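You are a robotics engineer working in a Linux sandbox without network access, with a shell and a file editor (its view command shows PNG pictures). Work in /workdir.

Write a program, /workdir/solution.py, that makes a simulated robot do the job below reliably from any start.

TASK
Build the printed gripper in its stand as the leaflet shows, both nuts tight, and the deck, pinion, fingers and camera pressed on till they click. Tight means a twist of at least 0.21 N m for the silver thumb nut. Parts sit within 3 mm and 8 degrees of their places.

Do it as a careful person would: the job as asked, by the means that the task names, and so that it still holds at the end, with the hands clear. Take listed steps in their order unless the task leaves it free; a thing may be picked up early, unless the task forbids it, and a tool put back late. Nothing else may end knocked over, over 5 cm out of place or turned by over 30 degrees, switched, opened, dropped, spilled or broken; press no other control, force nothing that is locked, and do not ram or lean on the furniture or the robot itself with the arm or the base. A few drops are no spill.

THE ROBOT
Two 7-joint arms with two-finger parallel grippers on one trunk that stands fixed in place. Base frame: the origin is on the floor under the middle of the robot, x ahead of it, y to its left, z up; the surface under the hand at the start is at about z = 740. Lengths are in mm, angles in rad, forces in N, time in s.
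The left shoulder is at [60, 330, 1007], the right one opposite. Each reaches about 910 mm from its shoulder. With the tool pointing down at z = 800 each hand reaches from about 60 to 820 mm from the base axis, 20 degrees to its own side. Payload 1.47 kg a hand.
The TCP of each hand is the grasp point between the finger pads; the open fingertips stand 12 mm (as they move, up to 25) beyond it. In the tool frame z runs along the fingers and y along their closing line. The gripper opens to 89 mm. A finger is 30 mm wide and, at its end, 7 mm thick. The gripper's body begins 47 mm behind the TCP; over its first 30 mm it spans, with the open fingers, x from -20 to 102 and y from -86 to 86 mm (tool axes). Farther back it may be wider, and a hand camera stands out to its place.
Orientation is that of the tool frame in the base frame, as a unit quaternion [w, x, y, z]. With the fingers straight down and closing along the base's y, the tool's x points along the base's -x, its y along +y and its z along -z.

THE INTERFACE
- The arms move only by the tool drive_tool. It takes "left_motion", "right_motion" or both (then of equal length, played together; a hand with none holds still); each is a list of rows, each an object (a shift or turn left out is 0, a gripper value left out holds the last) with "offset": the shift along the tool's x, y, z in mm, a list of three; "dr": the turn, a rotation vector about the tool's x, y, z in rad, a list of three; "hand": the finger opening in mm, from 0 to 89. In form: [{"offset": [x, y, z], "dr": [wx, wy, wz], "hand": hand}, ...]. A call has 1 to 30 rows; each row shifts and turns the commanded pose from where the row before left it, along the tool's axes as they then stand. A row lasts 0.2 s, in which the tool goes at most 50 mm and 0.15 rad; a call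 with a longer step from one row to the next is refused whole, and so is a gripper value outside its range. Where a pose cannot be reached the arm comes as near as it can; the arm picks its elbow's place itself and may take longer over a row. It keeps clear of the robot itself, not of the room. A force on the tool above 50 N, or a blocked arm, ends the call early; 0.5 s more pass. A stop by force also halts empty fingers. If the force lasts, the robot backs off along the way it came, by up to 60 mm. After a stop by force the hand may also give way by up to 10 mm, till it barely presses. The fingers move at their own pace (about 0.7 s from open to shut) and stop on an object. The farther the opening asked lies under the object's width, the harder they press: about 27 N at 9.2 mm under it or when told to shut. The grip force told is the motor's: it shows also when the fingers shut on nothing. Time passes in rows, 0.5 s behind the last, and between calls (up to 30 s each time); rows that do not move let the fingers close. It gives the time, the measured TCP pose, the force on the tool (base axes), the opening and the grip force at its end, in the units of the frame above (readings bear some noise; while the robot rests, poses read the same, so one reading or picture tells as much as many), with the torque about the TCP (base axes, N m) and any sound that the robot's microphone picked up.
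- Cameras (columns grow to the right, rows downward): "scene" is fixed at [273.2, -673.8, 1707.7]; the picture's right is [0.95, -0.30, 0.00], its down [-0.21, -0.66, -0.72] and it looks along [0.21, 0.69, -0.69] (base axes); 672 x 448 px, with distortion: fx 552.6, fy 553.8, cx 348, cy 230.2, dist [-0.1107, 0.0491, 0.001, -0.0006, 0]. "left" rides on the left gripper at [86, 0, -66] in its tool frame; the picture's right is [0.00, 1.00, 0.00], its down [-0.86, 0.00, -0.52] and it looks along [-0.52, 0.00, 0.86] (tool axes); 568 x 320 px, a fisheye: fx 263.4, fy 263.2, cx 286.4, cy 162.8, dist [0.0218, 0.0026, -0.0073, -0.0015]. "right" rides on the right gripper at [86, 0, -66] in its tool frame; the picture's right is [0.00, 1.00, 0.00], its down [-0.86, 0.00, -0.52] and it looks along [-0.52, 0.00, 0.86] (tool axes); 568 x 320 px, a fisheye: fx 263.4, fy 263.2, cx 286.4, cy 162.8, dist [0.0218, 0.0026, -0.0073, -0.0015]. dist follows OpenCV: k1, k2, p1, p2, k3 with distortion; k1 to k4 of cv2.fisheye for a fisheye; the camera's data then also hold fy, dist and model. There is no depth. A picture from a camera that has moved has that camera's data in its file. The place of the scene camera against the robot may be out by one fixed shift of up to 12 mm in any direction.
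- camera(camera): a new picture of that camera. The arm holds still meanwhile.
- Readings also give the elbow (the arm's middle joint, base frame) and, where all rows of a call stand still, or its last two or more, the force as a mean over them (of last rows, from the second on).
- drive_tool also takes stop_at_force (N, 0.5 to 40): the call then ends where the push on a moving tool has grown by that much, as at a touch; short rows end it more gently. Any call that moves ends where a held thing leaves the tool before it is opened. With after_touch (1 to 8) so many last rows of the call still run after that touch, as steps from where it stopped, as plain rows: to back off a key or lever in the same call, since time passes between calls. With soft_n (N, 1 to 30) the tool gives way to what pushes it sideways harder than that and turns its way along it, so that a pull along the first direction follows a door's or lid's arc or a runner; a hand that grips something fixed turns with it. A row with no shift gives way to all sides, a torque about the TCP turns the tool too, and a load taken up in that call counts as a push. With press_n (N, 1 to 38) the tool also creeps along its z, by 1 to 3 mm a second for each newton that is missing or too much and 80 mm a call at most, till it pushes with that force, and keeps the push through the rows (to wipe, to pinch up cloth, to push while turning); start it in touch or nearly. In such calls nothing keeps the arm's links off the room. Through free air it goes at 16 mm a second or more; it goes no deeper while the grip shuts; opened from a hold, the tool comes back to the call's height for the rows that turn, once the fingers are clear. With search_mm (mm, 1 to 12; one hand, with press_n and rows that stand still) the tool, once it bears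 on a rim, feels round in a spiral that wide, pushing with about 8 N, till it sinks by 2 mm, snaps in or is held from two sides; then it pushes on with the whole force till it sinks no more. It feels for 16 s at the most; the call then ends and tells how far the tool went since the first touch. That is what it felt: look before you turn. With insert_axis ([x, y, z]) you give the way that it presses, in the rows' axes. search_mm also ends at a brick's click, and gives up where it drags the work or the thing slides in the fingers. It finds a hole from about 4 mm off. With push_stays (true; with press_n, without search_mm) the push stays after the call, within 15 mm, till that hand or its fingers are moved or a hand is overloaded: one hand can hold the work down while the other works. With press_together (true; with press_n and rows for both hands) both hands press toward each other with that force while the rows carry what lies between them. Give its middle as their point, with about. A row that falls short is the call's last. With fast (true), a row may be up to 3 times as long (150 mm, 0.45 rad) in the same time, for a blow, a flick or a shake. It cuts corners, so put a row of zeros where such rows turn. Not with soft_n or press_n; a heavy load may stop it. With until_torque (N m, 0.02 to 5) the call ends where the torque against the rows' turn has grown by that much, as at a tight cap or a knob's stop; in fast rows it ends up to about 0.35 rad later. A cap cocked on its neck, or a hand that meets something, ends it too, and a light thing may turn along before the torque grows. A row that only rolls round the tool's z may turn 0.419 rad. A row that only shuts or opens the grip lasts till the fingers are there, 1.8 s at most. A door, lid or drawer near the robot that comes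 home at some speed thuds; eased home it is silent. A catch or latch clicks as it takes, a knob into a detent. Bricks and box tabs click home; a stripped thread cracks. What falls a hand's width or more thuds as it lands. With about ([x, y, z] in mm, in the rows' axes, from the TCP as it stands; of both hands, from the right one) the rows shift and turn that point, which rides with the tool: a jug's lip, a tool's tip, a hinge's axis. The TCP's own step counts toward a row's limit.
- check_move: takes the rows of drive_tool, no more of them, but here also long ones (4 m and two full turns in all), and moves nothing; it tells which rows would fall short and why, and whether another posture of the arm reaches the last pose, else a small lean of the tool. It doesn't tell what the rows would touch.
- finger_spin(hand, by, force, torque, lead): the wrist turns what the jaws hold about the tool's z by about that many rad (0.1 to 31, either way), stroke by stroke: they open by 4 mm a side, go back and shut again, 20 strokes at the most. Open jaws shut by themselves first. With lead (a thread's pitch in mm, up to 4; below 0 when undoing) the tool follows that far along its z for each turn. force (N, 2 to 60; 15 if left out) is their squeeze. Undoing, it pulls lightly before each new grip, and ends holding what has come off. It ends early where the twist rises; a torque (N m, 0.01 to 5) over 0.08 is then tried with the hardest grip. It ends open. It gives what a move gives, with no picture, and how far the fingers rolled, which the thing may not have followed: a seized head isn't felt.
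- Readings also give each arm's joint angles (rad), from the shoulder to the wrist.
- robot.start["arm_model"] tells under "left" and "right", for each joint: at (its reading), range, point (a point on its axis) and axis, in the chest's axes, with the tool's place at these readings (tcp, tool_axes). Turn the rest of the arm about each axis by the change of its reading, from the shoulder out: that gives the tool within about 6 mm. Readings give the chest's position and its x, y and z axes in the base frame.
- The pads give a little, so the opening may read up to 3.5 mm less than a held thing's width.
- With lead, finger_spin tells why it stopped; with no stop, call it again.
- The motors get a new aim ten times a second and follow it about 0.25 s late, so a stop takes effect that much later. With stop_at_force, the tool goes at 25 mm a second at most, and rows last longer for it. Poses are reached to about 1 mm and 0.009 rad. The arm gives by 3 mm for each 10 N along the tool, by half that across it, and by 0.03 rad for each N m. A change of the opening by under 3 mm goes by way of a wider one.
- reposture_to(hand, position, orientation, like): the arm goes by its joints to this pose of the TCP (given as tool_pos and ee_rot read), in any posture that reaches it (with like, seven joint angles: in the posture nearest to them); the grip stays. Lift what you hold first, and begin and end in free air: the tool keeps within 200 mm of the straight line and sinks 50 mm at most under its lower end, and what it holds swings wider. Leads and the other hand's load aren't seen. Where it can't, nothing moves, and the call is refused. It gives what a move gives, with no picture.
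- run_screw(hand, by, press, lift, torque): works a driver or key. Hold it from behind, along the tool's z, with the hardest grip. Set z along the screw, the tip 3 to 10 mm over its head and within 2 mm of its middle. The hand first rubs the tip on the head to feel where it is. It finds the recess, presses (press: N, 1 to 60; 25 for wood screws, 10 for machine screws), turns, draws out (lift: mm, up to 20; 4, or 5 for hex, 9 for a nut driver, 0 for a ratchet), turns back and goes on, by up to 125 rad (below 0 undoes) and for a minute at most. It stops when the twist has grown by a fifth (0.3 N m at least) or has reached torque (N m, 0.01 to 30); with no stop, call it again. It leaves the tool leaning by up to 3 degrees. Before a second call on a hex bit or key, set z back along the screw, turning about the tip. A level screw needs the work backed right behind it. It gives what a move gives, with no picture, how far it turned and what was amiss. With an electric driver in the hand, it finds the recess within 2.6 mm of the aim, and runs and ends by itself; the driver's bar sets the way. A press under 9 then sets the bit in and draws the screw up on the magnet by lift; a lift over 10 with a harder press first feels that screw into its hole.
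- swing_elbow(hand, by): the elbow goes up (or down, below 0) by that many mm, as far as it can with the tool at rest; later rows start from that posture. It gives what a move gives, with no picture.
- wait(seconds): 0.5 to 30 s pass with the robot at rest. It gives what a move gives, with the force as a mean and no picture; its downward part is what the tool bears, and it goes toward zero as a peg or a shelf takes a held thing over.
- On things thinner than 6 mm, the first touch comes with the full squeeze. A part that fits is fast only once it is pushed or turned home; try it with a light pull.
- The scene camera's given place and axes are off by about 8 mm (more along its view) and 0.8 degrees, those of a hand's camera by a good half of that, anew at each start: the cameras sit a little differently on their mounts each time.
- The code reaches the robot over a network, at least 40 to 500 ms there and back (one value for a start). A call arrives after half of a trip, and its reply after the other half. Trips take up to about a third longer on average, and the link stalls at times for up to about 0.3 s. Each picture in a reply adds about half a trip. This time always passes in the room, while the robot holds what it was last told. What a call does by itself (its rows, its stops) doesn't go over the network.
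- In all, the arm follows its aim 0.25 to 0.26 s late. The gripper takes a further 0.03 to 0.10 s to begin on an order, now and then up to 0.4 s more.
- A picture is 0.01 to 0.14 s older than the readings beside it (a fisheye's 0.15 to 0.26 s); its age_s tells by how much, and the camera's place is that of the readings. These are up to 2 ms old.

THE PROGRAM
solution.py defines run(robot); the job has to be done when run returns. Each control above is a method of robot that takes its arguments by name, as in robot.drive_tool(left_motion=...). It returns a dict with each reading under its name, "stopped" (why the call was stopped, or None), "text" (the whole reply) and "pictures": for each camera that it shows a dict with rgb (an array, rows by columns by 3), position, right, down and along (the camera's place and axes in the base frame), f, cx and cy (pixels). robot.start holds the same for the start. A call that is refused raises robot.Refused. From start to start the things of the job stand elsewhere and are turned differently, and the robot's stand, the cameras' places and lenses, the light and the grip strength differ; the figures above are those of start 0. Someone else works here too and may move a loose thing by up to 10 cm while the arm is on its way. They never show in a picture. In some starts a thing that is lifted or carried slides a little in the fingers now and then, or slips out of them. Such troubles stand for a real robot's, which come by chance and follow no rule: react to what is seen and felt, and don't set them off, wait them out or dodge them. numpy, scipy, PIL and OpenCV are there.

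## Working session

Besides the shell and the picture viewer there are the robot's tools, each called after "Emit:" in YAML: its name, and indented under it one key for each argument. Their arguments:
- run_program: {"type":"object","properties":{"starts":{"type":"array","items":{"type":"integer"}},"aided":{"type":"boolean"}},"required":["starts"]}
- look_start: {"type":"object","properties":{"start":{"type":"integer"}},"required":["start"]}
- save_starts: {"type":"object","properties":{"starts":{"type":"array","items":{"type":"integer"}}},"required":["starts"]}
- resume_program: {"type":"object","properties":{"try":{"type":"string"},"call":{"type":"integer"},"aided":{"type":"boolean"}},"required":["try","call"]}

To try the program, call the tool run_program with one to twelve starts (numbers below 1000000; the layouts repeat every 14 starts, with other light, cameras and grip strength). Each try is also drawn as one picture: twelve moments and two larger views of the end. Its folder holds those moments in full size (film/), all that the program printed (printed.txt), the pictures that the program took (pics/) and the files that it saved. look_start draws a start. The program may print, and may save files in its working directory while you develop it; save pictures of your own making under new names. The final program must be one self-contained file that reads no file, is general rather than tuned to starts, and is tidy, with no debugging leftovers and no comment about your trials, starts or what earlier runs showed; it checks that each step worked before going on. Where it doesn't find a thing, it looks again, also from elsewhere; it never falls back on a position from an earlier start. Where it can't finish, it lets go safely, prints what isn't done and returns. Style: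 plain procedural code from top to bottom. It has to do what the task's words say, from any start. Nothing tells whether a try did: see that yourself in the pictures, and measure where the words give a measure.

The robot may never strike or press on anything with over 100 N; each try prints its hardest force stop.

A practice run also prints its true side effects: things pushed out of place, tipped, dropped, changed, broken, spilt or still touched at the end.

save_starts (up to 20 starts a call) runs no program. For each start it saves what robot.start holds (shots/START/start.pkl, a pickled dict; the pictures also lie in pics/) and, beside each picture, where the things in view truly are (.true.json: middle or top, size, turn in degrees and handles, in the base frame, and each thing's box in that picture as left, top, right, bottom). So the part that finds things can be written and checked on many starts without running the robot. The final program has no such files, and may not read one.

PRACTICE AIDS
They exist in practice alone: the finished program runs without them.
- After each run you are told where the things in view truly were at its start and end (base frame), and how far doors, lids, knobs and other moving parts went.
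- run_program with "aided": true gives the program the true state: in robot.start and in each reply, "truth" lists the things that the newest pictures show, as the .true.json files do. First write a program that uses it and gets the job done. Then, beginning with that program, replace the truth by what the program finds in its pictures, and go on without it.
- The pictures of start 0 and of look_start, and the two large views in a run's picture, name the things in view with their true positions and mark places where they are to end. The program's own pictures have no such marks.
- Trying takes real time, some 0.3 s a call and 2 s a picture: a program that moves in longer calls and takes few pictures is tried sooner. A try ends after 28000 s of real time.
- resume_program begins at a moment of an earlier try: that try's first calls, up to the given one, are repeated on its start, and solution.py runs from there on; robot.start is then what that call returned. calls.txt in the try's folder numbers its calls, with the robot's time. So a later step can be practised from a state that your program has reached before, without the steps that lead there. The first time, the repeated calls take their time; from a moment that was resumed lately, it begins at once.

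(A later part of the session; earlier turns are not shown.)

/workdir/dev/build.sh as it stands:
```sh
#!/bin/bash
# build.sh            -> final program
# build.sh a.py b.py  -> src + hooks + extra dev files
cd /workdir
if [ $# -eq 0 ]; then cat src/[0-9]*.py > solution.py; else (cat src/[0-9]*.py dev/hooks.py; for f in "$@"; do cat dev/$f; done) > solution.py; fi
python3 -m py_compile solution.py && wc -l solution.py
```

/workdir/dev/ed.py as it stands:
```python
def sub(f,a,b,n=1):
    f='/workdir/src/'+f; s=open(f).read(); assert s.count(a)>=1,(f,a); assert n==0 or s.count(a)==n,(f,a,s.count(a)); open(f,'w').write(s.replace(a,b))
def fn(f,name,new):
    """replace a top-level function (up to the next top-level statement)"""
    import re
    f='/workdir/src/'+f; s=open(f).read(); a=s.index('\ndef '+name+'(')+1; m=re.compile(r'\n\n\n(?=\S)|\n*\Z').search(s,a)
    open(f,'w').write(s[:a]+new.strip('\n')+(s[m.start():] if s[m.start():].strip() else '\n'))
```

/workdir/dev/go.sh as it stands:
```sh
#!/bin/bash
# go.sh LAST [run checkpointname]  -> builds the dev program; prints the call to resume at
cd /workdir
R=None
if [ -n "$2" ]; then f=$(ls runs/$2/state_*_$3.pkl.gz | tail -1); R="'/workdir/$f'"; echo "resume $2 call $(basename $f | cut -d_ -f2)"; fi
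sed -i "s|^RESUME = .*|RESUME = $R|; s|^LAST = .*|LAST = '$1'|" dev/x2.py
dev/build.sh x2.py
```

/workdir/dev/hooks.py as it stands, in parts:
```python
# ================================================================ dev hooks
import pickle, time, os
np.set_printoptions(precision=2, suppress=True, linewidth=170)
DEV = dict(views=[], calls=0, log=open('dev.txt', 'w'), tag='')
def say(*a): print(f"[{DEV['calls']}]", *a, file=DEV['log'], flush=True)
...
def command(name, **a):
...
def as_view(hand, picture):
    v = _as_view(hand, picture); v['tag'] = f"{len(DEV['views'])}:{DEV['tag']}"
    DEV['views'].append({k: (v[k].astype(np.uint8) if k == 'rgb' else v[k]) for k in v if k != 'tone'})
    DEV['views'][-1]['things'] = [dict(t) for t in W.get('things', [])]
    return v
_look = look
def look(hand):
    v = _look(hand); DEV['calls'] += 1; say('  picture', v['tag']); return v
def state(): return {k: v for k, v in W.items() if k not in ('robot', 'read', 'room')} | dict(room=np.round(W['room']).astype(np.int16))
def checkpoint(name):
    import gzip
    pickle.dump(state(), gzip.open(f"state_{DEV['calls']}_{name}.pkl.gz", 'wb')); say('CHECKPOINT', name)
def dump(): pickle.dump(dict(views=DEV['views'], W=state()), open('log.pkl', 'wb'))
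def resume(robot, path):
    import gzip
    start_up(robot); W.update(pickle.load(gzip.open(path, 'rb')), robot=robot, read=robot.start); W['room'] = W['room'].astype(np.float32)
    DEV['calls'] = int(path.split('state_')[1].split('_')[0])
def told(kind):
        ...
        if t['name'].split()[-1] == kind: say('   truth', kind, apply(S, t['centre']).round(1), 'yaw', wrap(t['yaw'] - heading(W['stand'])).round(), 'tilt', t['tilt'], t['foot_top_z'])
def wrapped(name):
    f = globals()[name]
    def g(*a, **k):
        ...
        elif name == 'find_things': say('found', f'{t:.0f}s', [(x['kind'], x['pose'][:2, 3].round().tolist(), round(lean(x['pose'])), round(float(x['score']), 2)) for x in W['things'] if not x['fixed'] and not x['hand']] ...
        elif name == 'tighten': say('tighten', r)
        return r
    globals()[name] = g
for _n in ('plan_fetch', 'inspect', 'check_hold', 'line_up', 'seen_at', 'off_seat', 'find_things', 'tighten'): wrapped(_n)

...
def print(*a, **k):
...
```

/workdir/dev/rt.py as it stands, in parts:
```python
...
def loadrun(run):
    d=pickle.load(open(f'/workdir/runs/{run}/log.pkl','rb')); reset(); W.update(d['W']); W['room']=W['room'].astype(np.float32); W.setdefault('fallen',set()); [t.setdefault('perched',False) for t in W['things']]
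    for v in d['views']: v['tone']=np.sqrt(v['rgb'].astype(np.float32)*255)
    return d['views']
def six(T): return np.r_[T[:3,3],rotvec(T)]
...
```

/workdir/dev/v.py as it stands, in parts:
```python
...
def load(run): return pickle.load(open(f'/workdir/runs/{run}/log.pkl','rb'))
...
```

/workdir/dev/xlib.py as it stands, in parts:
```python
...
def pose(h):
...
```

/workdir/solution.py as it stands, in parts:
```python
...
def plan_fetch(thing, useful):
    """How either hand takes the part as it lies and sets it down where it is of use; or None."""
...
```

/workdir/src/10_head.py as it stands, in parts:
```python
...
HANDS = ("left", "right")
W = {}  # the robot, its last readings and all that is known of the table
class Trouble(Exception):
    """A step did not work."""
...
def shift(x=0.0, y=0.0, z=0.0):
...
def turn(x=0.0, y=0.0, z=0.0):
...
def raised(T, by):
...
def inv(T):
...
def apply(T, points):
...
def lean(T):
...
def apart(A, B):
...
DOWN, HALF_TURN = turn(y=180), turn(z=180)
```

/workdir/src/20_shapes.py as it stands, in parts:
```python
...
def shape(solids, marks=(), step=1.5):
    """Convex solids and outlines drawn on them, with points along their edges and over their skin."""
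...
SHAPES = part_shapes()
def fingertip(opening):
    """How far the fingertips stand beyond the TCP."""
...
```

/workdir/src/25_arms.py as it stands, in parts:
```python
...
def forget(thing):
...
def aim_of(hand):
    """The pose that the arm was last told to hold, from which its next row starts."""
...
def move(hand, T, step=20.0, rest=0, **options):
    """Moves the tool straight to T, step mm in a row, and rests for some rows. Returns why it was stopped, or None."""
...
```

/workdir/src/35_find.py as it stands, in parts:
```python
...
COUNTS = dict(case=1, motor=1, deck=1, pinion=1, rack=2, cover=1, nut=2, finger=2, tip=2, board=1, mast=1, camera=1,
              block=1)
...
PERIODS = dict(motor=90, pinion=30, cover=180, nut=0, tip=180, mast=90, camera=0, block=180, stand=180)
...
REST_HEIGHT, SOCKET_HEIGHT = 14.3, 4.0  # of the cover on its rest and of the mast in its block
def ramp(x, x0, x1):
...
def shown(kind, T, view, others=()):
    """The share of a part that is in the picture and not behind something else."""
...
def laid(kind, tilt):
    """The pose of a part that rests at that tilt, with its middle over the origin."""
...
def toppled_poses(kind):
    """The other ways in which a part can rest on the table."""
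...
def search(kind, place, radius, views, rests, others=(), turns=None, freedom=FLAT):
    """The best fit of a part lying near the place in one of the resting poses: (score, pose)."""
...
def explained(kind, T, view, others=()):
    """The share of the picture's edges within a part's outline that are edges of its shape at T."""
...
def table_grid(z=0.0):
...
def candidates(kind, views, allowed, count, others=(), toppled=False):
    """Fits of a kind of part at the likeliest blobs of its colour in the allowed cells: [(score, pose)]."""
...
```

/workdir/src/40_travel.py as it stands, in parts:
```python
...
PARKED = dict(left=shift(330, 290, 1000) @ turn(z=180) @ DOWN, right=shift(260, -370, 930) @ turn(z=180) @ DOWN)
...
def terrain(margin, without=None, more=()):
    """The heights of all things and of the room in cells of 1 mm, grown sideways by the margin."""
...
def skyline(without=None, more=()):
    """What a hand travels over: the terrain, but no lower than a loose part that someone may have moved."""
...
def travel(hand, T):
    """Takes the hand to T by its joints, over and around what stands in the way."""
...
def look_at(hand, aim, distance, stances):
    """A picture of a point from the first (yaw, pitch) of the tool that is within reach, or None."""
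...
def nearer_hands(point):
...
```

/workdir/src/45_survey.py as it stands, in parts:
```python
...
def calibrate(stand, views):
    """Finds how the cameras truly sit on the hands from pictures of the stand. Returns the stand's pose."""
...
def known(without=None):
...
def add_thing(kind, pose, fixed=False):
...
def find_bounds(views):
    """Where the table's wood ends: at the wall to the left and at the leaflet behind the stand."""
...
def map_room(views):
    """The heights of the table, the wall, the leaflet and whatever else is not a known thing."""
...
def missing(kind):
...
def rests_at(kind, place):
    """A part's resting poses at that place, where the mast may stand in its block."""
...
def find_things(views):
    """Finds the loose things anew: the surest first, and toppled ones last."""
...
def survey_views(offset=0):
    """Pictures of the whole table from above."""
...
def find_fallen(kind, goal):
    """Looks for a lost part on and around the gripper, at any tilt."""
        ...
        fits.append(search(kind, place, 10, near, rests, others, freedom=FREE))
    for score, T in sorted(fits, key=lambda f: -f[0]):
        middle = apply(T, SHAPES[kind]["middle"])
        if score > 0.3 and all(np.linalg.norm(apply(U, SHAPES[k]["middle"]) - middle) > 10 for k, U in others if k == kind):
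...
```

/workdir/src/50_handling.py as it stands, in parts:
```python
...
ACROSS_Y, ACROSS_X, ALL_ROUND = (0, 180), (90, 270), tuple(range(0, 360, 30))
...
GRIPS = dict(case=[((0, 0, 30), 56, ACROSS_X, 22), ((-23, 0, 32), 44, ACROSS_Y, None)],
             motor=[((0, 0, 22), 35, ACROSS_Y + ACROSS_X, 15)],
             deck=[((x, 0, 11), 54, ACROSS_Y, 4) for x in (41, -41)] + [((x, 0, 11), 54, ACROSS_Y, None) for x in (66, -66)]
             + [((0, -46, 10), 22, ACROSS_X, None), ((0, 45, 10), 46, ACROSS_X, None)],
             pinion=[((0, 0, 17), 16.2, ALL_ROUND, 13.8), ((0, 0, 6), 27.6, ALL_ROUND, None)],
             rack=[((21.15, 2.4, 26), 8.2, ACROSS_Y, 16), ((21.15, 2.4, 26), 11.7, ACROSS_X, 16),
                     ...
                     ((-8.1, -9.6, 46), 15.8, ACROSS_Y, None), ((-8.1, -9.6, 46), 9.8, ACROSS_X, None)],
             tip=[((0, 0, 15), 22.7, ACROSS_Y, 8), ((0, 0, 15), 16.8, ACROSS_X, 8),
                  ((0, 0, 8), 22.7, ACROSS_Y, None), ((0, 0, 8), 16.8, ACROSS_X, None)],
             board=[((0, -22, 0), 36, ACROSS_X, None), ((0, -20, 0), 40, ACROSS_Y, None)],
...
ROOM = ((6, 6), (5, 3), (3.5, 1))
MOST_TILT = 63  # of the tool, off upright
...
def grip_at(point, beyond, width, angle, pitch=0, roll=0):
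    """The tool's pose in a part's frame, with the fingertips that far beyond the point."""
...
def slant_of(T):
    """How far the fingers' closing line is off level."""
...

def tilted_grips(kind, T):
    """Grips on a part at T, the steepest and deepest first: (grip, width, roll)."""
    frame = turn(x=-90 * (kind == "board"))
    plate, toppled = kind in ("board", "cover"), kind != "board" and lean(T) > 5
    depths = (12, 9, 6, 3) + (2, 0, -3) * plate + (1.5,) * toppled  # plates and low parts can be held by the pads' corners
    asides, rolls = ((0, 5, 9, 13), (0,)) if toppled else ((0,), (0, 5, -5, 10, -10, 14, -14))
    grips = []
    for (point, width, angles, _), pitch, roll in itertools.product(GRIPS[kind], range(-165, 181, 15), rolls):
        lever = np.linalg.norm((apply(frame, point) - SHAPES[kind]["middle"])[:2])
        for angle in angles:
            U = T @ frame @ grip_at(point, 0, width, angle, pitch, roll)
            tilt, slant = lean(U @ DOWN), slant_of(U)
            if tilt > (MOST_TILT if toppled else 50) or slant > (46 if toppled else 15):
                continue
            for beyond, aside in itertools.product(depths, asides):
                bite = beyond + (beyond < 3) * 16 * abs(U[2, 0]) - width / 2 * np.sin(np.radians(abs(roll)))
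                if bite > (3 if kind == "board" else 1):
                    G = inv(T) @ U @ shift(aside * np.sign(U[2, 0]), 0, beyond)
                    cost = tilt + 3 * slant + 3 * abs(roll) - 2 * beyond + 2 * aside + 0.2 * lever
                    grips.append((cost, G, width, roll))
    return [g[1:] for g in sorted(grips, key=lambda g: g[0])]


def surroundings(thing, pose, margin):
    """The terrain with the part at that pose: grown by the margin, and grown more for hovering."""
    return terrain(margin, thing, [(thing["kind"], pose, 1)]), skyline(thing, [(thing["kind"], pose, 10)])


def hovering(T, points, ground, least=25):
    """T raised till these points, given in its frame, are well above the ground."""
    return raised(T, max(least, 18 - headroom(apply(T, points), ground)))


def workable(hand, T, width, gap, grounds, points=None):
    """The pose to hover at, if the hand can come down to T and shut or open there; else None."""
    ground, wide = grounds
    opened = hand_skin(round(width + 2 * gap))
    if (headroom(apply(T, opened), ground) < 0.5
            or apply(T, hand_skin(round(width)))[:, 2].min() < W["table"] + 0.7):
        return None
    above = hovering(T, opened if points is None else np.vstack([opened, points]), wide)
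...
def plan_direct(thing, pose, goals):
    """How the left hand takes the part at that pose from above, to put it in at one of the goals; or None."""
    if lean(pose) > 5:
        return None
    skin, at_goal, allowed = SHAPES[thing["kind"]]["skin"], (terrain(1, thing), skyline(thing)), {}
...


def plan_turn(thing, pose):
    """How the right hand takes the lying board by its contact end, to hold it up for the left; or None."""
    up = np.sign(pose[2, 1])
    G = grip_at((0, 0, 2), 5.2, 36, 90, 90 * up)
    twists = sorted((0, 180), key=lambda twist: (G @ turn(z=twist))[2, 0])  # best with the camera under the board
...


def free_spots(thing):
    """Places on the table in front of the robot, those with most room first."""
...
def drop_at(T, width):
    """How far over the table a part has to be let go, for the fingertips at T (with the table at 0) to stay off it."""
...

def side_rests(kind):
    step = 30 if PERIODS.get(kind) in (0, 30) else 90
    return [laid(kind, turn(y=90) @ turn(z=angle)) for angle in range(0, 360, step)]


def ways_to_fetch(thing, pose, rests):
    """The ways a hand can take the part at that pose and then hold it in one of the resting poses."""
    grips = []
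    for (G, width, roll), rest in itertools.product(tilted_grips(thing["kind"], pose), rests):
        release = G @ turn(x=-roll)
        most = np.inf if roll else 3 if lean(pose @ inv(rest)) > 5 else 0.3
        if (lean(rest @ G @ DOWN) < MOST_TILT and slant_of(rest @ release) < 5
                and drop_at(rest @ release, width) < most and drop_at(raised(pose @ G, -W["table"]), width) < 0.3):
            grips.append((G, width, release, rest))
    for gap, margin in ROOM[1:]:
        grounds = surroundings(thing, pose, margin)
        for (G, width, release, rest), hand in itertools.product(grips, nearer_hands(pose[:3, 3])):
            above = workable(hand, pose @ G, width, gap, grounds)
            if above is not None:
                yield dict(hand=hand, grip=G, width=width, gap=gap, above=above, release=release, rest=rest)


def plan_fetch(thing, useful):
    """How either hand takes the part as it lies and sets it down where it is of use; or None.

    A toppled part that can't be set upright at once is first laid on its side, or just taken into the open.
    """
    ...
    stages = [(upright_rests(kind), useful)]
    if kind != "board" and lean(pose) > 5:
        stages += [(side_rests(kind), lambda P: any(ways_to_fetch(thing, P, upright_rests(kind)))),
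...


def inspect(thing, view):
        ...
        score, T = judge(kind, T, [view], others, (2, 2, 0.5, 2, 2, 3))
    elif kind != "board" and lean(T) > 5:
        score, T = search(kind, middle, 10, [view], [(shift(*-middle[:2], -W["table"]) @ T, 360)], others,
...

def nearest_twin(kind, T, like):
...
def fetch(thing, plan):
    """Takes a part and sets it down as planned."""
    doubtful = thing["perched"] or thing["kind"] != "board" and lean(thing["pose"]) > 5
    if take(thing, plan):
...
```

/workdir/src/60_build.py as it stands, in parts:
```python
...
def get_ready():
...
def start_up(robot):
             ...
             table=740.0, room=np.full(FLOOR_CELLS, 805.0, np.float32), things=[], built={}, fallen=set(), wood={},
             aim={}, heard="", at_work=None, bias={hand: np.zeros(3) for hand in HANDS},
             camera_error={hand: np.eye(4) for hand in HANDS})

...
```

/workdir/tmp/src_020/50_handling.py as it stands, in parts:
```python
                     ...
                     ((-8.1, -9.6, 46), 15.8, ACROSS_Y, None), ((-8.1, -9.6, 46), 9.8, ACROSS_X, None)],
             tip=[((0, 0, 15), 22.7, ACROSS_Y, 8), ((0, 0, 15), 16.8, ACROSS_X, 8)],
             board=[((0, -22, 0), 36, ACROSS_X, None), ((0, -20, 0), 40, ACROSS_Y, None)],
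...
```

```bash
cd /workdir/dev; python3 - <<'E'
from ed import *
sub('50_handling.py','''    depths = (12, 9, 6, 3) + (2, 0, -3) * plate + (1.5,) * toppled  # plates and low parts can be held by the pads' corners
''','''    depths = (12, 9, 6, 3) + ((2, 0, -3) if plate else (1.5,) if toppled else ())  # the last ones: by the pads' corners
''')
E
(timeout 560 python3 k3.py 1 020_start1 > ../tmp/k3.txt &); timeout 560 python3 k3.py 0 020_start6; sleep 10; cat ../tmp/k3.txt; tail -4 ../tmp/c8.txt | grep -c NONE
```

```text
case 90@[-74, -166] l30/60 ok 0s | 90@[-62, 69] l0/0 l30/60 ok 1s | 90@[118, 76] r30/60 ok 0s | 90@[44, -95] l30/60 ok 1s | 165@[-29, -114] l15/60 l30/60 ok 2s | 164@[-34, 109] l15/60 l30/60 ok 2s | 180@[-66, -128] l30/60 l30/60 ok 2s
motor 90@[100, 29] l0/0 l30/60 ok 1s | 90@[115, -70] NONE 1s | 127@[-24, -144] NONE 1s | 120@[-98, -10] l0/30 l30/60 ok 1s
deck 90@[15, 93] r45/45 ok 1s | 90@[-103, 76] l0/0 l45/45 ok 3s | 90@[-109, 60] l0/0 l60/30 ok 2s | 90@[-112, -123] l60/30 ok 1s | 160@[55, -127] l25/45 r60/30 ok 4s | 90@[-75, 85] NONE 2s | 90@[-106, 100] NONE 2s
pinion 180@[86, 74] r60/30 l60/30 ok 11s | 116@[-90, -39] l27/30 l60/30 ok 8s | 90@[6, 109] l0/0 l60/30 ok 6s
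rack 90@[-7, -108] NONE 1s | 90@[1, -131] l0/0 l0/0 l0/0 l0/0 112s | 100@[57, -121] l5/15 l30/60 ok 2s | 148@[133, 47] l2/60 l30/60 ok 3s | 146@[124, -138] NONE 1s | 90@[18, -132] l30/60 ok 0s | 90@[-118, -109] NONE 1s
nut 180@[51, 67] l0/0 NONE 9s | 65@[-52, 119] l5/60 ok 1s | 90@[-46, -68] l60/30 ok 1s
finger 90@[45, -150] l0/0 l30/60 ok 3s | 90@[-10, 103] r30/60 ok 1s | 117@[7, 71] l3/30 l30/60 ok 1s | 113@[142, 19] l7/30 l30/60 ok 1s | 90@[39, -105] l30/60 ok 1s | 90@[-54, 80] l0/0 l30/60 ok 2s
tip 90@[1, 71] l0/0 r60/30 ok 1s | 90@[113, -49] l30/60 ok 1s | 180@[-39, -117] l60/30 l30/60 ok 2s
mast 90@[-86, -73] l30/60 ok 1s
camera 180@[98, 96] l30/60 l60/30 ok 4s | 90@[99, -153] r60/30 ok 1s
case 90@[129, -65] l30/60 ok 0s | 90@[-100, 78] l30/60 ok 0s | 90@[-27, -92] l30/60 ok 0s | 90@[118, 48] l30/60 ok 0s | 165@[84, -144] r15/60 l30/60 ok 1s | 164@[-75, 4] l15/60 l30/60 ok 2s | 180@[-108, -97] l30/60 l30/60 ok 2s
motor 90@[-43, -85] l30/60 ok 1s | 90@[-58, 98] NONE 1s | 127@[-30, -75] NONE 1s | 120@[-107, -105] l0/30 r30/60 ok 1s
deck 90@[91, 28] l0/0 l45/45 ok 5s | 90@[117, -147] l45/45 ok 1s | 90@[-70, 106] l60/30 ok 1s | 90@[-92, 55] l0/0 l60/30 ok 2s | 160@[-96, 66] l25/45 r60/30 ok 3s | 90@[115, -54] NONE 2s | 90@[-63, 81] NONE 2s
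pinion 180@[25, -99] l30/60 r60/30 ok 14s | 116@[38, 63] NONE 6s | 90@[-99, -85] l0/0 r60/30 ok 9s
rack 90@[61, -76] l45/45 ok 1s | 90@[-6, -124] l0/0 NONE 60s | 100@[-54, 85] l40/60 ok 1s | 148@[-80, -112] l2/60 r30/60 ok 2s | 146@[-31, -99] NONE 1s | 90@[-82, -73] l30/60 ok 1s | 90@[-119, 35] l15/15 r45/45 ok 2s
nut 180@[-13, -79] l0/0 NONE 9s | 65@[-91, 73] l5/60 ok 1s | 90@[55, -114] l30/60 ok 1s
finger 90@[70, 84] r60/60 l60/30 ok 3s | 90@[46, -151] l30/60 ok 1s | 117@[-22, -100] l3/30 l30/60 ok 2s | 113@[-57, 74] l8/15 l30/60 ok 2s | 90@[76, -144] l30/60 ok 0s | 90@[97, -128] l30/60 ok 0s
tip 90@[52, -51] NONE 1s | 90@[-34, -54] l30/60 ok 0s | 180@[-40, 81] l0/0 l60/30 l60/30 ok 3s
mast 90@[33, -86] l30/60 ok 0s
camera 180@[-96, -65] l30/60 l60/30 ok 5s | 90@[128, 101] NONE 3s
0
```

```bash
cd /workdir/dev; python3 - <<'E'
from ed import *
sub('50_handling.py','''((0, 0, 15), 16.8, ACROSS_X, 8),
                  ((0, 0, 8), 22.7, ACROSS_Y, None), ((0, 0, 8), 16.8, ACROSS_X, None)],''','''((0, 0, 15), 16.8, ACROSS_X, 8)],''')
sub('50_handling.py',''', ((0, 0, 6), 27.6, ALL_ROUND, None)],''','],')
fn('50_handling.py','tilted_grips','''
def tilted_grips(kind, T):
    """Grips on an upright part at T, the steepest and deepest first: (grip, width, roll)."""
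    frame = turn(x=-90 * (kind == "board"))
    depths = (12, 9, 6, 3) + (2, 0, -3) * (kind in ("board", "cover"))  # a plate can be held by the pads' corners
    grips = []
    for (point, width, angles, _), pitch, roll in itertools.product(GRIPS[kind], range(-165, 181, 15),
                                                                    (0, 5, -5, 10, -10, 14, -14)):
        lever = np.linalg.norm((apply(frame, point) - SHAPES[kind]["middle"])[:2])
        for angle in angles:
            G = frame @ grip_at(point, 0, width, angle, pitch, roll)
            tilt, slant = lean(T @ G @ DOWN), slant_of(T @ G)
            for beyond in depths if tilt < 50 and slant < 15 else ():
                bite = beyond + (beyond < 3) * 16 * abs((T @ G)[2, 0]) - width / 2 * np.sin(np.radians(slant))
                if bite > (3 if kind == "board" else 1):
                    cost = tilt + 3 * slant + 3 * abs(roll) - 2 * beyond + 0.2 * lever
                    grips.append((cost, G @ shift(z=beyond), width, roll))
    return [g[1:] for g in sorted(grips, key=lambda g: g[0])]


def surface(kind):
    """Points all over a part's surface, about 2 mm apart."""
    patches = []
    for low, high in SHAPES[kind]["solids"]:
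        for i in range(len(low)):
            bottom, top = (np.linspace(ring[i - 1], ring[i], 2 + int(np.linalg.norm(ring[i] - ring[i - 1]) / 2.5))
                           for ring in (low, low))
            top = np.linspace(high[i - 1], high[i], len(bottom))
            for a, b in ((bottom, top), (bottom, low.mean(0)), (top, high.mean(0))):
                patches.append(np.linspace(a, b, 2 + int(np.linalg.norm(a - b, axis=1).max() / 2.5)).reshape(-1, 3))
    points = np.vstack(patches)
    return points[np.unique(np.round(points / 1.5), axis=0, return_index=True)[1]]


@functools.cache
def toppled_grips(kind, up):
    """The same for a toppled part with that direction of it pointing up, found from its shape."""
    points, grips = surface(kind), []
    frames = [turn(z=angle) for angle in twin_turns(kind)] + [turn(x=90), turn(x=-90)]
    for R in (frame @ turn(y=pitch) for frame in frames for pitch in range(0, 360, 15)):
        _, slant, steepness = np.degrees(np.arcsin(np.clip(up @ R[:3, :3], -1, 1)))
        if 90 + steepness > MOST_TILT or abs(slant) > 46:
            continue
        x, y, z = apply(inv(R), points).T
        for across, tip in itertools.product(np.arange(x.min() - 10, x.max() + 10, 3),
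                                             np.arange(z.min() + 4, min(z.max() + 4, z.min() + 45), 2)):
            inside = np.minimum(16 - np.abs(x - across), tip - z)  # how far within the pads' outline
            covered = np.flatnonzero(inside > 0)
            if len(covered) < 20:
                continue
            low, high = y[covered].min(), y[covered].max()
            sides = covered[y[covered] < low + 0.3], covered[y[covered] > high - 0.3]
            bite = min(inside[side].max() for side in sides)
            a, b = (np.array([x[side].mean(), z[side].mean()]) for side in sides)
            if bite > 2.5 and np.linalg.norm(a - b) < 5 and 7 < high - low < 70:
                lever = np.linalg.norm(a - [x.mean(), z.mean()])
                grips.append((0.1 * steepness + abs(slant) - 3 * min(bite, 8) + 0.3 * lever,
                              R @ shift(across, (low + high) / 2, tip - fingertip(high - low)), high - low, 0))
    return [g[1:] for g in sorted(grips, key=lambda g: g[0])]


def twin_turns(kind):
    return ALL_ROUND if PERIODS.get(kind) in (0, 30) else ACROSS_X + ACROSS_Y


def is_toppled(kind, T):
    return lean(T) > 5 if kind != "board" else abs(T[2, 1]) < 0.99
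'''.replace('''            bottom, top = (np.linspace(ring[i - 1], ring[i], 2 + int(np.linalg.norm(ring[i] - ring[i - 1]) / 2.5))
                           for ring in (low, low))
''','''            bottom = np.linspace(low[i - 1], low[i], 2 + int(np.linalg.norm(low[i] - low[i - 1]) / 2.5))
''').replace('twin_turns','sides_of'))
fn('50_handling.py','side_rests','''
def side_rests(kind):
    return [laid(kind, turn(y=90) @ turn(z=angle)) for angle in sides_of(kind)]
''')
fn('50_handling.py','ways_to_fetch','''
def ways_to_fetch(thing, pose, rests):
    """The ways a hand can take the part at that pose and then hold it in one of the resting poses."""
    kind, options, tried = thing["kind"], [], set()
    toppled = is_toppled(kind, pose)
    for G, width, roll in toppled_grips(kind, tuple(pose[2, :3].round(2))) if toppled else tilted_grips(kind, pose):
        release, most = G @ turn(x=-roll), np.inf if roll else 3 if toppled else 0.3
        if drop_at(raised(pose @ G, -W["table"]), width) < 0.3:
            options += [(G, width, release, rest) for rest in rests
                        if lean(rest @ G @ DOWN) < MOST_TILT and slant_of(rest @ release) < (46 if toppled else 5)
                        and drop_at(rest @ release, width) < most]
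    for gap, margin in ROOM[1:]:
        grounds = surroundings(thing, pose, margin)
        for (G, width, release, rest), hand in itertools.product(options, nearer_hands(pose[:3, 3])):
            way = hand, *G[:3, :3].round(1).ravel()
            above = None if way in tried else workable(hand, pose @ G, width, gap, grounds)
            if above is not None:
                tried.add(way)
                yield dict(hand=hand, grip=G, width=width, gap=gap, above=above, release=release, rest=rest)
''')
sub('50_handling.py','if kind != "board" and lean(pose) > 5:','if is_toppled(kind, pose):')
sub('50_handling.py','elif kind != "board" and lean(T) > 5:','elif is_toppled(kind, T):')
sub('50_handling.py','thing["kind"] != "board" and lean(thing["pose"]) > 5','is_toppled(thing["kind"], thing["pose"])')
sub('60_build.py','thing["kind"] != "board" and lean(thing["pose"]) > 5','is_toppled(thing["kind"], thing["pose"])')
sub('50_handling.py','''    if lean(pose) > 5:
        return None''','''    if is_toppled(thing["kind"], pose):
        return None''')
sub('50_handling.py','''    up = np.sign(pose[2, 1])
''','''    if is_toppled("board", pose):
        return None
    up = np.sign(pose[2, 1])
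''')
E
sed -i "s/s+=f\" {p\['hand'\]\[0\]}/s+=f\" w{p['width']:.0f}{p['hand'][0]}/" k3.py
(timeout 560 python3 k3.py 1 020_start1 > ../tmp/k3.txt 2>&1 &); timeout 560 python3 k3.py 0 020_start6; sleep 10; cat ../tmp/k3.txt
```

```text
case 90@[-74, -166] w44l30/60 ok 4s | 90@[-62, 69] w56l0/0 w56l30/60 ok 7s | 90@[118, 76] w56r30/60 ok 4s | 90@[44, -95] w44l30/60 ok 4s | 165@[-29, -114] w56l15/60 w56l30/60 ok 10s | 164@[-34, 109] w56l15/60 w56l30/60 ok 10s | 180@[-66, -128] w56l30/60 w56l30/60 ok 9s
motor 90@[100, 29] w60l0/0 w35l30/60 ok 11s | 90@[115, -70] w35l52/60 ok 6s | 127@[-24, -144] w34l37/45 w35l30/60 ok 16s | 120@[-98, -10] w35l0/30 w35l30/60 ok 9s
deck 90@[15, 93] w54r45/45 ok 6s | 90@[-103, 76] w54l45/45 w54l30/60 ok 22s | 90@[-109, 60] w19l0/0 w46l30/60 ok 14s | 90@[-112, -123] w22l30/60 ok 6s | 160@[55, -127] w22l10/60 w22r30/60 ok 18s | 90@[-75, 85] w19l2/15 w46l30/60 ok 12s | 90@[-106, 100] w19l2/15 w46l30/60 ok 15s
pinion 180@[86, 74] w28r60/30 w25l30/60 ok 18s | 116@[-90, -39] w16l4/30 w24l30/60 ok 11s | 90@[6, 109] w21l0/0 w16l60/30 ok 7s
rack 90@[-7, -108] w10r0/0 w12l30/60 ok 7s | 90@[1, -131] w13l30/60 ok 4s | 100@[57, -121] w54l5/15 w12l30/60 ok 9s | 148@[133, 47] w13l2/60 w8l30/60 ok 9s | 146@[124, -138] w13r44/15 w8l30/60 ok 9s | 90@[18, -132] w8l30/60 ok 2s | 90@[-118, -109] w54l0/0 w12l30/60 ok 5s
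nut 180@[51, 67] w27l0/0 w15l60/30 w27l30/60 ok 22s | 65@[-52, 119] w27l5/60 ok 5s | 90@[-46, -68] w27l60/30 ok 2s
finger 90@[45, -150] w35l0/0 w35l45/45 ok 10s | 90@[-10, 103] w26r60/30 ok 5s | 117@[7, 71] w26l12/15 w10l30/60 ok 12s | 113@[142, 19] w35l7/30 w16l30/60 ok 9s | 90@[39, -105] w10l30/60 ok 2s | 90@[-54, 80] w58l0/0 w35r60/30 ok 7s
tip 90@[1, 71] w23l0/0 w23l30/60 ok 5s | 90@[113, -49] w17l30/60 ok 3s | 180@[-39, -117] w17l30/60 w17l30/60 ok 8s
mast 90@[-86, -73] w12l30/60 ok 3s
camera 180@[98, 96] w26l30/60 w26l60/30 ok 19s | 90@[99, -153] w26r60/30 ok 4s
case 90@[129, -65] w44l30/60 ok 4s | 90@[-100, 78] w56l30/60 ok 4s | 90@[-27, -92] w56l30/60 ok 4s | 90@[118, 48] w44l30/60 ok 4s | 165@[84, -144] w56r15/60 w56l30/60 ok 9s | 164@[-75, 4] w56l15/60 w56l30/60 ok 11s | 180@[-108, -97] w56l30/60 w56l30/60 ok 9s
motor 90@[-43, -85] w35l30/60 ok 4s | 90@[-58, 98] w35l52/60 ok 6s | 127@[-30, -75] w34l37/45 w35r30/60 ok 13s | 120@[-107, -105] w35l0/30 w35r30/60 ok 9s
deck 90@[91, 28] w54l30/60 ok 8s | 90@[117, -147] w54l45/45 ok 6s | 90@[-70, 106] w46l30/60 ok 6s | 90@[-92, 55] w19l15/15 w22l30/60 ok 18s | 160@[-96, 66] w22l10/60 w22r30/60 ok 12s | 90@[115, -54] w19l2/15 w46l30/60 ok 11s | 90@[-63, 81] w19l2/15 w46l30/60 ok 13s
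pinion 180@[25, -99] w28l30/60 w25r30/60 ok 13s | 116@[38, 63] NONE 18s | 90@[-99, -85] w28l0/0 w25r30/60 ok 10s
rack 90@[61, -76] w12l30/60 ok 3s | 90@[-6, -124] w13l45/45 ok 5s | 100@[-54, 85] w12l40/60 ok 4s | 148@[-80, -112] w13l2/60 w8r30/60 ok 8s | 146@[-31, -99] w8l30/30 w8r30/60 ok 7s | 90@[-82, -73] w8l30/60 ok 2s | 90@[-119, 35] w54l0/0 w12r45/45 ok 7s
nut 180@[-13, -79] w15l30/60 w27l30/60 ok 13s | 65@[-91, 73] w27l5/60 ok 3s | 90@[55, -114] w27l30/60 ok 4s
finger 90@[70, 84] w19l0/0 w35l30/60 ok 10s | 90@[46, -151] w26l30/60 ok 5s | 117@[-22, -100] w26l3/30 w10l30/60 ok 11s | 113@[-57, 74] w35l8/15 w16l30/60 ok 9s | 90@[76, -144] w10l30/60 ok 2s | 90@[97, -128] w35l60/30 ok 2s
tip 90@[52, -51] w23l30/60 ok 3s | 90@[-34, -54] w17l30/60 ok 3s | 180@[-40, 81] w17l30/60 w17l30/60 ok 11s
mast 90@[33, -86] w12l30/60 ok 3s
camera 180@[-96, -65] w26l30/60 w26l60/30 ok 16s | 90@[128, 101] w26l15/15 w26r60/30 ok 14s
```

```bash
cd /workdir/dev; python3 - <<'E'
s=open('hooks.py').read()
s=s.replace("""    DEV['views'].append({k: (v[k].astype(np.uint8) if k == 'rgb' else v[k]) for k in v if k != 'tone'})
    DEV['views'][-1]['things'] = [dict(t) for t in W.get('things', [])]
""","""    DEV['views'].append(0)
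    with open('views.pkl', 'ab') as f: pickle.dump({k: v[k] for k in v if k != 'tone'} | dict(things=[dict(t) for t in W.get('things', [])], truth=DEV.get('truth')), f)
""")
s=s.replace("pickle.dump(dict(views=DEV['views'], W=state())","pickle.dump(dict(views=None, W=state())")
s=s.replace("say('CHECKPOINT', name)","say('CHECKPOINT', name, f'cpu {time.process_time():.0f}s', resource.getrusage(0).ru_maxrss // 1024, 'MB', time.strftime('%T'))").replace('import pickle, time, os','import pickle, time, os, resource')
s=s.replace("    v = _look(hand); DEV['calls'] += 1;","    v = _look(hand); DEV['calls'] += 1;")
s=s.replace("        elif name == 'tighten'","""        elif name == 'study': say('study', a[0]['kind'], f'{t:.0f}s', round(a[0]['score'], 2), apply(a[0]['pose'], SHAPES[a[0]['kind']]['middle']).round(), 'lean', round(lean(a[0]['pose'])), 'TRUE', true_of(a[0]['kind']))
        elif name == 'find_fallen': say('find_fallen', f'{t:.0f}s', [(round(x['score'], 2), apply(x['pose'], SHAPES[x['kind']]['middle']).round(), 'lean', round(lean(x['pose']))) for x in W['things'] if x['perched']], 'TRUE', true_of(a[0]))
        elif name == 'tighten'""")
s=s.replace("'find_things', 'tighten')","'find_things', 'tighten', 'study', 'find_fallen')")
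s=s.replace("def wrapped(name):","def true_of(kind): return [(t['centre'], t['tilt']) for t in DEV.get('truth') or [] if t['name'].split()[-1] == kind]\ndef wrapped(name):")
s=s.replace("W['room'] = W['room'].astype(np.float32)\n","W['room'] = W['room'].astype(np.float32); [t.setdefault('perched', False) for t in W['things']]\n")
# truth also comes with the camera call
s=s.replace("_look = look\n","""_look = look
_start_up = start_up
def start_up(robot):
    class R:
        def __getattr__(self, n): return getattr(robot, n)
        def camera(self, **a):
            r = robot.camera(**a)
            if 'truth' in r: DEV['truth'] = r['truth']
            return r
    _start_up(R())
""")
s=s.replace("W.update(pickle.load(gzip.open(path, 'rb')), robot=robot, read=robot.start)","W.update(pickle.load(gzip.open(path, 'rb')), read=robot.start)")
open('hooks.py','w').write(s)
s=open('rt.py').read()
s=s.replace("    for v in d['views']: v['tone']","""    if d['views'] is None:
        d['views']=[]
        with open(f'/workdir/runs/{run}/views.pkl','rb') as f:
            while f.peek(1): d['views'].append(pickle.load(f))
    for v in d['views']: v['tone']""")
open('rt.py','w').write(s)
E
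cat > x2.py <<'E'
RESUME = None
MAX = 14
LAST = 'camera'
DROPS = {}
try: exec(open('/workdir/dev/drops.py').read())
except OSError: pass
START = int(os.getcwd().split('start')[-1]) if 'start' in os.getcwd() else -1
MINE = dict(DROPS.get(START, {})); RNG = np.random.default_rng(START + 7)
def drop(thing):
    say('DROP', thing['kind']); W['robot'].drive_tool(left_motion=[dict(hand=min(89, thing['width'] + 25))]); DEV['calls'] += 1
    forget(thing); W['fallen'].add(thing['kind']); W['aim'].clear(); command('wait', seconds=1); raise Trouble('dropped on purpose')
_line_up = line_up
def line_up(thing, support, offset, depth):
    how = MINE.pop(DEV['tag'], None)
    if how == 'b':
        x, y = free_spots(thing)[0]; T = shift(x, y, W['table'] + 125) @ turn(z=RNG.uniform(120, 240)) @ turn(y=RNG.uniform(35, 60)) @ turn(x=RNG.uniform(-15, 15)) @ DOWN
        travel('left', T); drop(thing)
    goal = _line_up(thing, support, offset, depth)
    if how == 'a':
        move('left', shift(*RNG.uniform(-6, 6, 2)) @ aim_of('left')); drop(thing)
    return goal
def run(robot):
    import traceback
    DEV['max'] = MAX
    try:
        if RESUME: resume(robot, RESUME)
        else:
            start_up(robot); DEV['tag'] = 'ready'; get_ready(); dump(); checkpoint('ready')
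        for step in STEPS:
            if step[0] in W['built'] or step[1] not in W['built']: continue
            DEV['tag'] = step[0]; say('=====', step[0])
            try: build_step(*step)
            except Trouble as e:
                print('FAILED', e); dump()
                if step[0] in ('motor', 'pinion', 'cover'): break
                free_hands(); continue
            told(step[0].split()[-1]); dump(); checkpoint(step[0].replace(' ', ''))
            if step[0] == LAST: break
        free_hands()
        for hand in HANDS: travel(hand, PARKED[hand])
        DEV['max'] = 99; print('undone', [name for name, *_ in STEPS if not W["built"].get(name, {}).get("done")])
    except Exception:
        DEV['max'] = 99; say(traceback.format_exc()); print(traceback.format_exc()[-200:])
    dump()
E
cat > k4.py <<'E'
from rt import *
import resource,time
V=loadrun('020_start5')
def st(kind,views,P,others=[]):
    middle=apply(P,SHAPES[kind]['middle']); t=time.time()
    fits=[search(kind,middle,14,views,[rest],others) for rest in rests_at(kind,middle)+toppled_poses(kind)]
    print(views[0]['tag'],kind,[(round(lean(T)),round(s,2),round(float(np.mean([explained(kind,T,v,others) for v in views])),2)) for s,T in fits],f'{time.time()-t:.0f}s')
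for i,v in enumerate(V[:104]):
    if i+1<len(V) and i>17:
        held=[t for t in V[min(i+2,len(V)-1)]['things'] if t['hand']]
        if held and not any(t['hand'] for t in V[i+1]['things']) and toppled_poses(held[0]['kind']):
            k=held[0]['kind']; P=min([t['pose'] for t in V[i+1]['things'] if t['kind']==k],key=lambda P:apart(P,v['tool'])); st(k,[v],P)
E
python3 k4.py
```

```text
21:case nut [(0, np.float64(0.59), 0.85), (180, np.float64(0.27), 0.73), (65, np.float64(0.43), 0.5), (90, np.float64(0.34), 0.6)] 1s
24:case tip [(0, np.float64(0.84), 0.89), (90, np.float64(0.45), 0.58), (90, np.float64(0.64), 0.77), (180, np.float64(0.73), 0.79)] 2s
30:case case [(0, np.float64(0.67), 0.68), (90, np.float64(0.24), 0.3), (90, np.float64(0.54), 0.44), (90, np.float64(0.55), 0.45), (90, np.float64(0.24), 0.28), (165, np.float64(0.28), 0.16), (164, np.float64(0.21), 0.1), (180, np.float64(0.28), 0.23)] 4s
44:motor motor [(0, np.float64(0.69), 0.77), (90, np.float64(0.32), 0.42), (90, np.float64(0.25), 0.33), (127, np.float64(0.22), 0.28), (120, np.float64(0.33), 0.27)] 2s
48:deck deck [(0, np.float64(0.8), 0.52), (90, np.float64(0.14), 0.0), (90, np.float64(0.19), 0.01), (90, np.float64(0.15), 0.18), (90, np.float64(0.11), 0.22), (160, np.float64(0.36), 0.14), (90, np.float64(0.13), 0.21), (90, np.float64(0.18), 0.17)] 3s
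52:pinion pinion [(0, np.float64(0.73), 0.8), (180, np.float64(0.45), 0.7), (116, np.float64(0.47), 0.58), (90, np.float64(0.4), 0.54)] 1s
56:back rack rack [(0, np.float64(0.48), 0.77), (90, np.float64(0.22), 0.7), (90, np.float64(0.27), 0.57), (100, np.float64(0.2), 0.55), (148, np.float64(0.39), 0.71), (146, np.float64(0.27), 0.62), (90, np.float64(0.21), 0.38), (90, np.float64(0.24), 0.58)] 3s
60:front rack rack [(0, np.float64(0.71), 0.92), (90, np.float64(0.23), 0.59), (90, np.float64(0.31), 0.77), (100, np.float64(0.25), 0.46), (148, np.float64(0.32), 0.65), (146, np.float64(0.27), 0.67), (90, np.float64(0.29), 0.71), (90, np.float64(0.31), 0.46)] 3s
68:right nut nut [(0, np.float64(0.6), 0.85), (180, np.float64(0.29), 0.78), (65, np.float64(0.35), 0.44), (90, np.float64(0.38), 0.7)] 1s
72:left nut nut [(0, np.float64(0.68), 0.86), (180, np.float64(0.38), 0.81), (65, np.float64(0.46), 0.51), (90, np.float64(0.43), 0.71)] 1s
76:right finger finger [(0, np.float64(0.82), 0.74), (90, np.float64(0.33), 0.52), (90, np.float64(0.24), 0.49), (117, np.float64(0.21), 0.57), (113, np.float64(0.28), 0.5), (90, np.float64(0.26), 0.64), (90, np.float64(0.28), 0.51)] 2s
80:left finger finger [(0, np.float64(0.73), 0.79), (90, np.float64(0.22), 0.52), (90, np.float64(0.2), 0.4), (117, np.float64(0.16), 0.46), (113, np.float64(0.33), 0.47), (90, np.float64(0.24), 0.35), (90, np.float64(0.23), 0.52)] 2s
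84:right tip tip [(0, np.float64(0.87), 0.88), (90, np.float64(0.42), 0.54), (90, np.float64(0.68), 0.74), (180, np.float64(0.76), 0.8)] 1s
88:left tip tip [(0, np.float64(0.79), 0.85), (90, np.float64(0.48), 0.64), (90, np.float64(0.67), 0.82), (180, np.float64(0.64), 0.75)] 1s
100:left tip tip [(0, np.float64(0.78), 0.71), (90, np.float64(0.55), 0.49), (90, np.float64(0.7), 0.59), (180, np.float64(0.91), 0.82)] 2s
```

```bash
cd /workdir/dev; python3 - <<'E'
from ed import *
fn('60_build.py','get_ready','''
def find_stand(views):
    """Finds the stand, and from close pictures of it the cameras' true places. Tells whether all that fits."""
    x, y = table_grid()[..., 0], table_grid()[..., 1]
    fits = candidates("stand", views, (x > 400) & (x < 800) & (y > -100) & (y < 400), 4)
    if not fits:
        return False
    stand = nearest_twin("stand", max(fits, key=lambda f: f[0])[1], turn(z=-90))
    aim = stand[:3, 3] + [0, 0, 10]
    close = [look_at("left", aim, 185, [(yaw, pitch), (yaw, 25)])
             for yaw, pitch in ((225, -15), (270, 0), (315, 20), (180, 5), (135, -15), (90, 0), (45, 20))]
    close += [look_at("right", aim, 185, [(yaw, 10), (yaw, 25), (225, 35)]) for yaw in (225, 150)]
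    W["stand"], support = calibrate(stand, list(filter(None, close)))
    return support > 0.35


def get_ready():
    """Finds the stand, the cameras' true places, the room and all parts."""
    for offset in (0, 30, -30):
        W["camera_error"] = {hand: np.eye(4) for hand in HANDS}
        views = survey_views(offset)
        if find_stand(views):
            break
    else:
        raise Trouble("the stand was not found")
    W["table"] = W["stand"][2, 3]
    W["built"]["stand"] = add_thing("stand", W["stand"], fixed=True)
    find_bounds(views)
    find_things(views)
    if any(map(missing, COUNTS)):
        views += survey_views(offset + 40)
        find_things(views)
    for kind, T in known():
        if kind == "cover" and T[2, 3] > W["table"] + 5:
            add_thing("rest", raised(T, -REST_HEIGHT), fixed=True)
    map_room(views)
''')
sub('60_build.py',''' bias={hand: np.zeros(3) for hand in HANDS},
             camera_error={hand: np.eye(4) for hand in HANDS})''',''' bias={hand: np.zeros(3) for hand in HANDS})''')
E
cat > k5.py <<'E'
from rt import *
import rt,resource,time,sys
d=pickle.load(open(f'/workdir/runs/{sys.argv[1]}/log.pkl','rb')); V=[v for v in d['views'] if 'ready' in v['tag']]; del d
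pickle.dump(V,open('/workdir/tmp/v18.pkl','wb'))
E
cat > k6.py <<'E'
from rt import *
import rt,resource,time
def mem(s): print(s,resource.getrusage(0).ru_maxrss//1024,'MB',round(time.process_time()),'s',flush=True)
mem('import'); V=pickle.load(open('/workdir/tmp/v18.pkl','rb'))
class R: start=pickle.load(open('/workdir/shots/1/start.pkl','rb'))
start_up(R); it=iter(V)
def fake(*a):
    v=dict(next(it)); v['tone']=np.sqrt(v['rgb'].astype(np.float32)*255); return v
rt.look_at=fake; c=rt.calibrate
def cal(*a): r=c(*a); print('support',r[1]); mem('cal'); return r
rt.calibrate=cal
get_ready(); mem('ready'); print([k for k in COUNTS if missing(k)]); skyline(); terrain(1); terrain(3);terrain(6);terrain(8); mem('terrain')
E
for r in 020_start5 020_start2; do python3 k5.py $r; python3 k6.py; done
```

```text
import 101 MB 1 s
support 0.8057208632719042
cal 208 MB 7 s
ready 209 MB 26 s
[]
terrain 209 MB 26 s
import 101 MB 1 sTraceback (most recent call last):
  File "/workdir/dev/k6.py", line 12, in <module>
    get_ready(); mem('ready'); print([k for k in COUNTS if missing(k)]); skyline(); terrain(1); terrain(3);terrain(6);terrain(8); mem('terrain')
    ~~~~~~~~~^^
  File "/workdir/src/60_build.py", line 55, in get_ready
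    if find_stand(views):
       ~~~~~~~~~~^^^^^^^
  File "/workdir/src/60_build.py", line 45, in find_stand
    close += [look_at("right", aim, 185, [(yaw, 10), (yaw, 25), (225, 35)]) for yaw in (225, 150)]
              ~~~~~~~^^^^^^^^^^^^^^^^^^^^^^^^^^^^^^^^^^^^^^^^^^^^^^^^^^^^^^
  File "/workdir/dev/k6.py", line 8, in fake
    v=dict(next(it)); v['tone']=np.sqrt(v['rgb'].astype(np.float32)*255); return v
           ~~~~^^^^
StopIteration
```

```bash
cd /workdir/dev; cat > drops.py <<'E'
DROPS = {0: {'motor': 'b', 'back rack': 'a', 'right tip': 'b', 'camera': 'a'},
 3: {'pinion': 'a', 'right nut': 'a', 'left finger': 'b', 'mast': 'a'},
 7: {'case': 'b', 'front rack': 'b', 'right finger': 'a', 'left tip': 'a'},
 8: {'pinion': 'b', 'cover': 'a', 'left nut': 'b', 'board': 'a'},
 9: {'deck': 'a', 'right tip': 'a', 'mast': 'b', 'camera': 'b'},
 10: {'motor': 'a', 'left nut': 'a', 'left finger': 'a'}}
E
cat > k7.py <<'E'
from rt import *
import rt,time
V=loadrun('020_start6'); W['read']=pickle.load(open('/workdir/shots/1/start.pkl','rb'))
vs=[v for v in V if v['tag'].split(':')[1] in('mast','camera','board') and v['hand']=='left' and apart(v['tool'],W['stand'])<80 and v['opening']>0][-4:]
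print([v['tag'] for v in vs]); rt.views_around=lambda *a: vs
for name in ('mast','left tip','board'):
    th=W['built'][name]; forget(th); t=time.time(); find_fallen(th['kind'],shift(40,60,0)@th['pose']); n=W['things'][-1]
    print(name,n['kind'],n['perched'],n.get('score'),six(inv(th['pose'])@n['pose']),round(time.time()-t),'s')
    if n['perched']:
        t=time.time(); p=plan_fetch(n,lambda P:True); print(p and (p['hand'],p['width'],lean(n['pose']@p['grip']@DOWN),p['landing'][0][:3,3]),round(time.time()-t),'s'); forget(n)
    W['things'].append(th)
E
python3 k7.py; cd ..; dev/go.sh camera; python3 -m pyflakes solution.py 2>/dev/null | head
```

```text
['85:mast', '86:mast', '89:camera', '90:camera']
mast rest False None [211.49 -28.78 -53.3   -0.     0.    90.74] 41 s
left tip tip True 0.5527656215869633 [ -30.31 -134.02   17.53  -26.49   61.96  121.46] 27 s
None 17 s
board board True 0.7562523612389647 [  17.08   -0.34  -60.02   68.     -3.76 -166.3 ] 31 s
None 9 s
1919 solution.py
```

```bash
cd /workdir/dev; python3 - <<'E'
from ed import *
sub('45_survey.py','''    for score, T in sorted(fits, key=lambda f: -f[0]):
        middle''','''    fits = [(score * ramp(np.sort([shown(kind, T, v, others) for v in views])[-3:].mean(), 0.1, 0.5), T) for score, T in fits]
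    for score, T in sorted(fits, key=lambda f: -f[0]):
        middle''')
E
cd ..; dev/go.sh camera
```

```text
1920 solution.py
```

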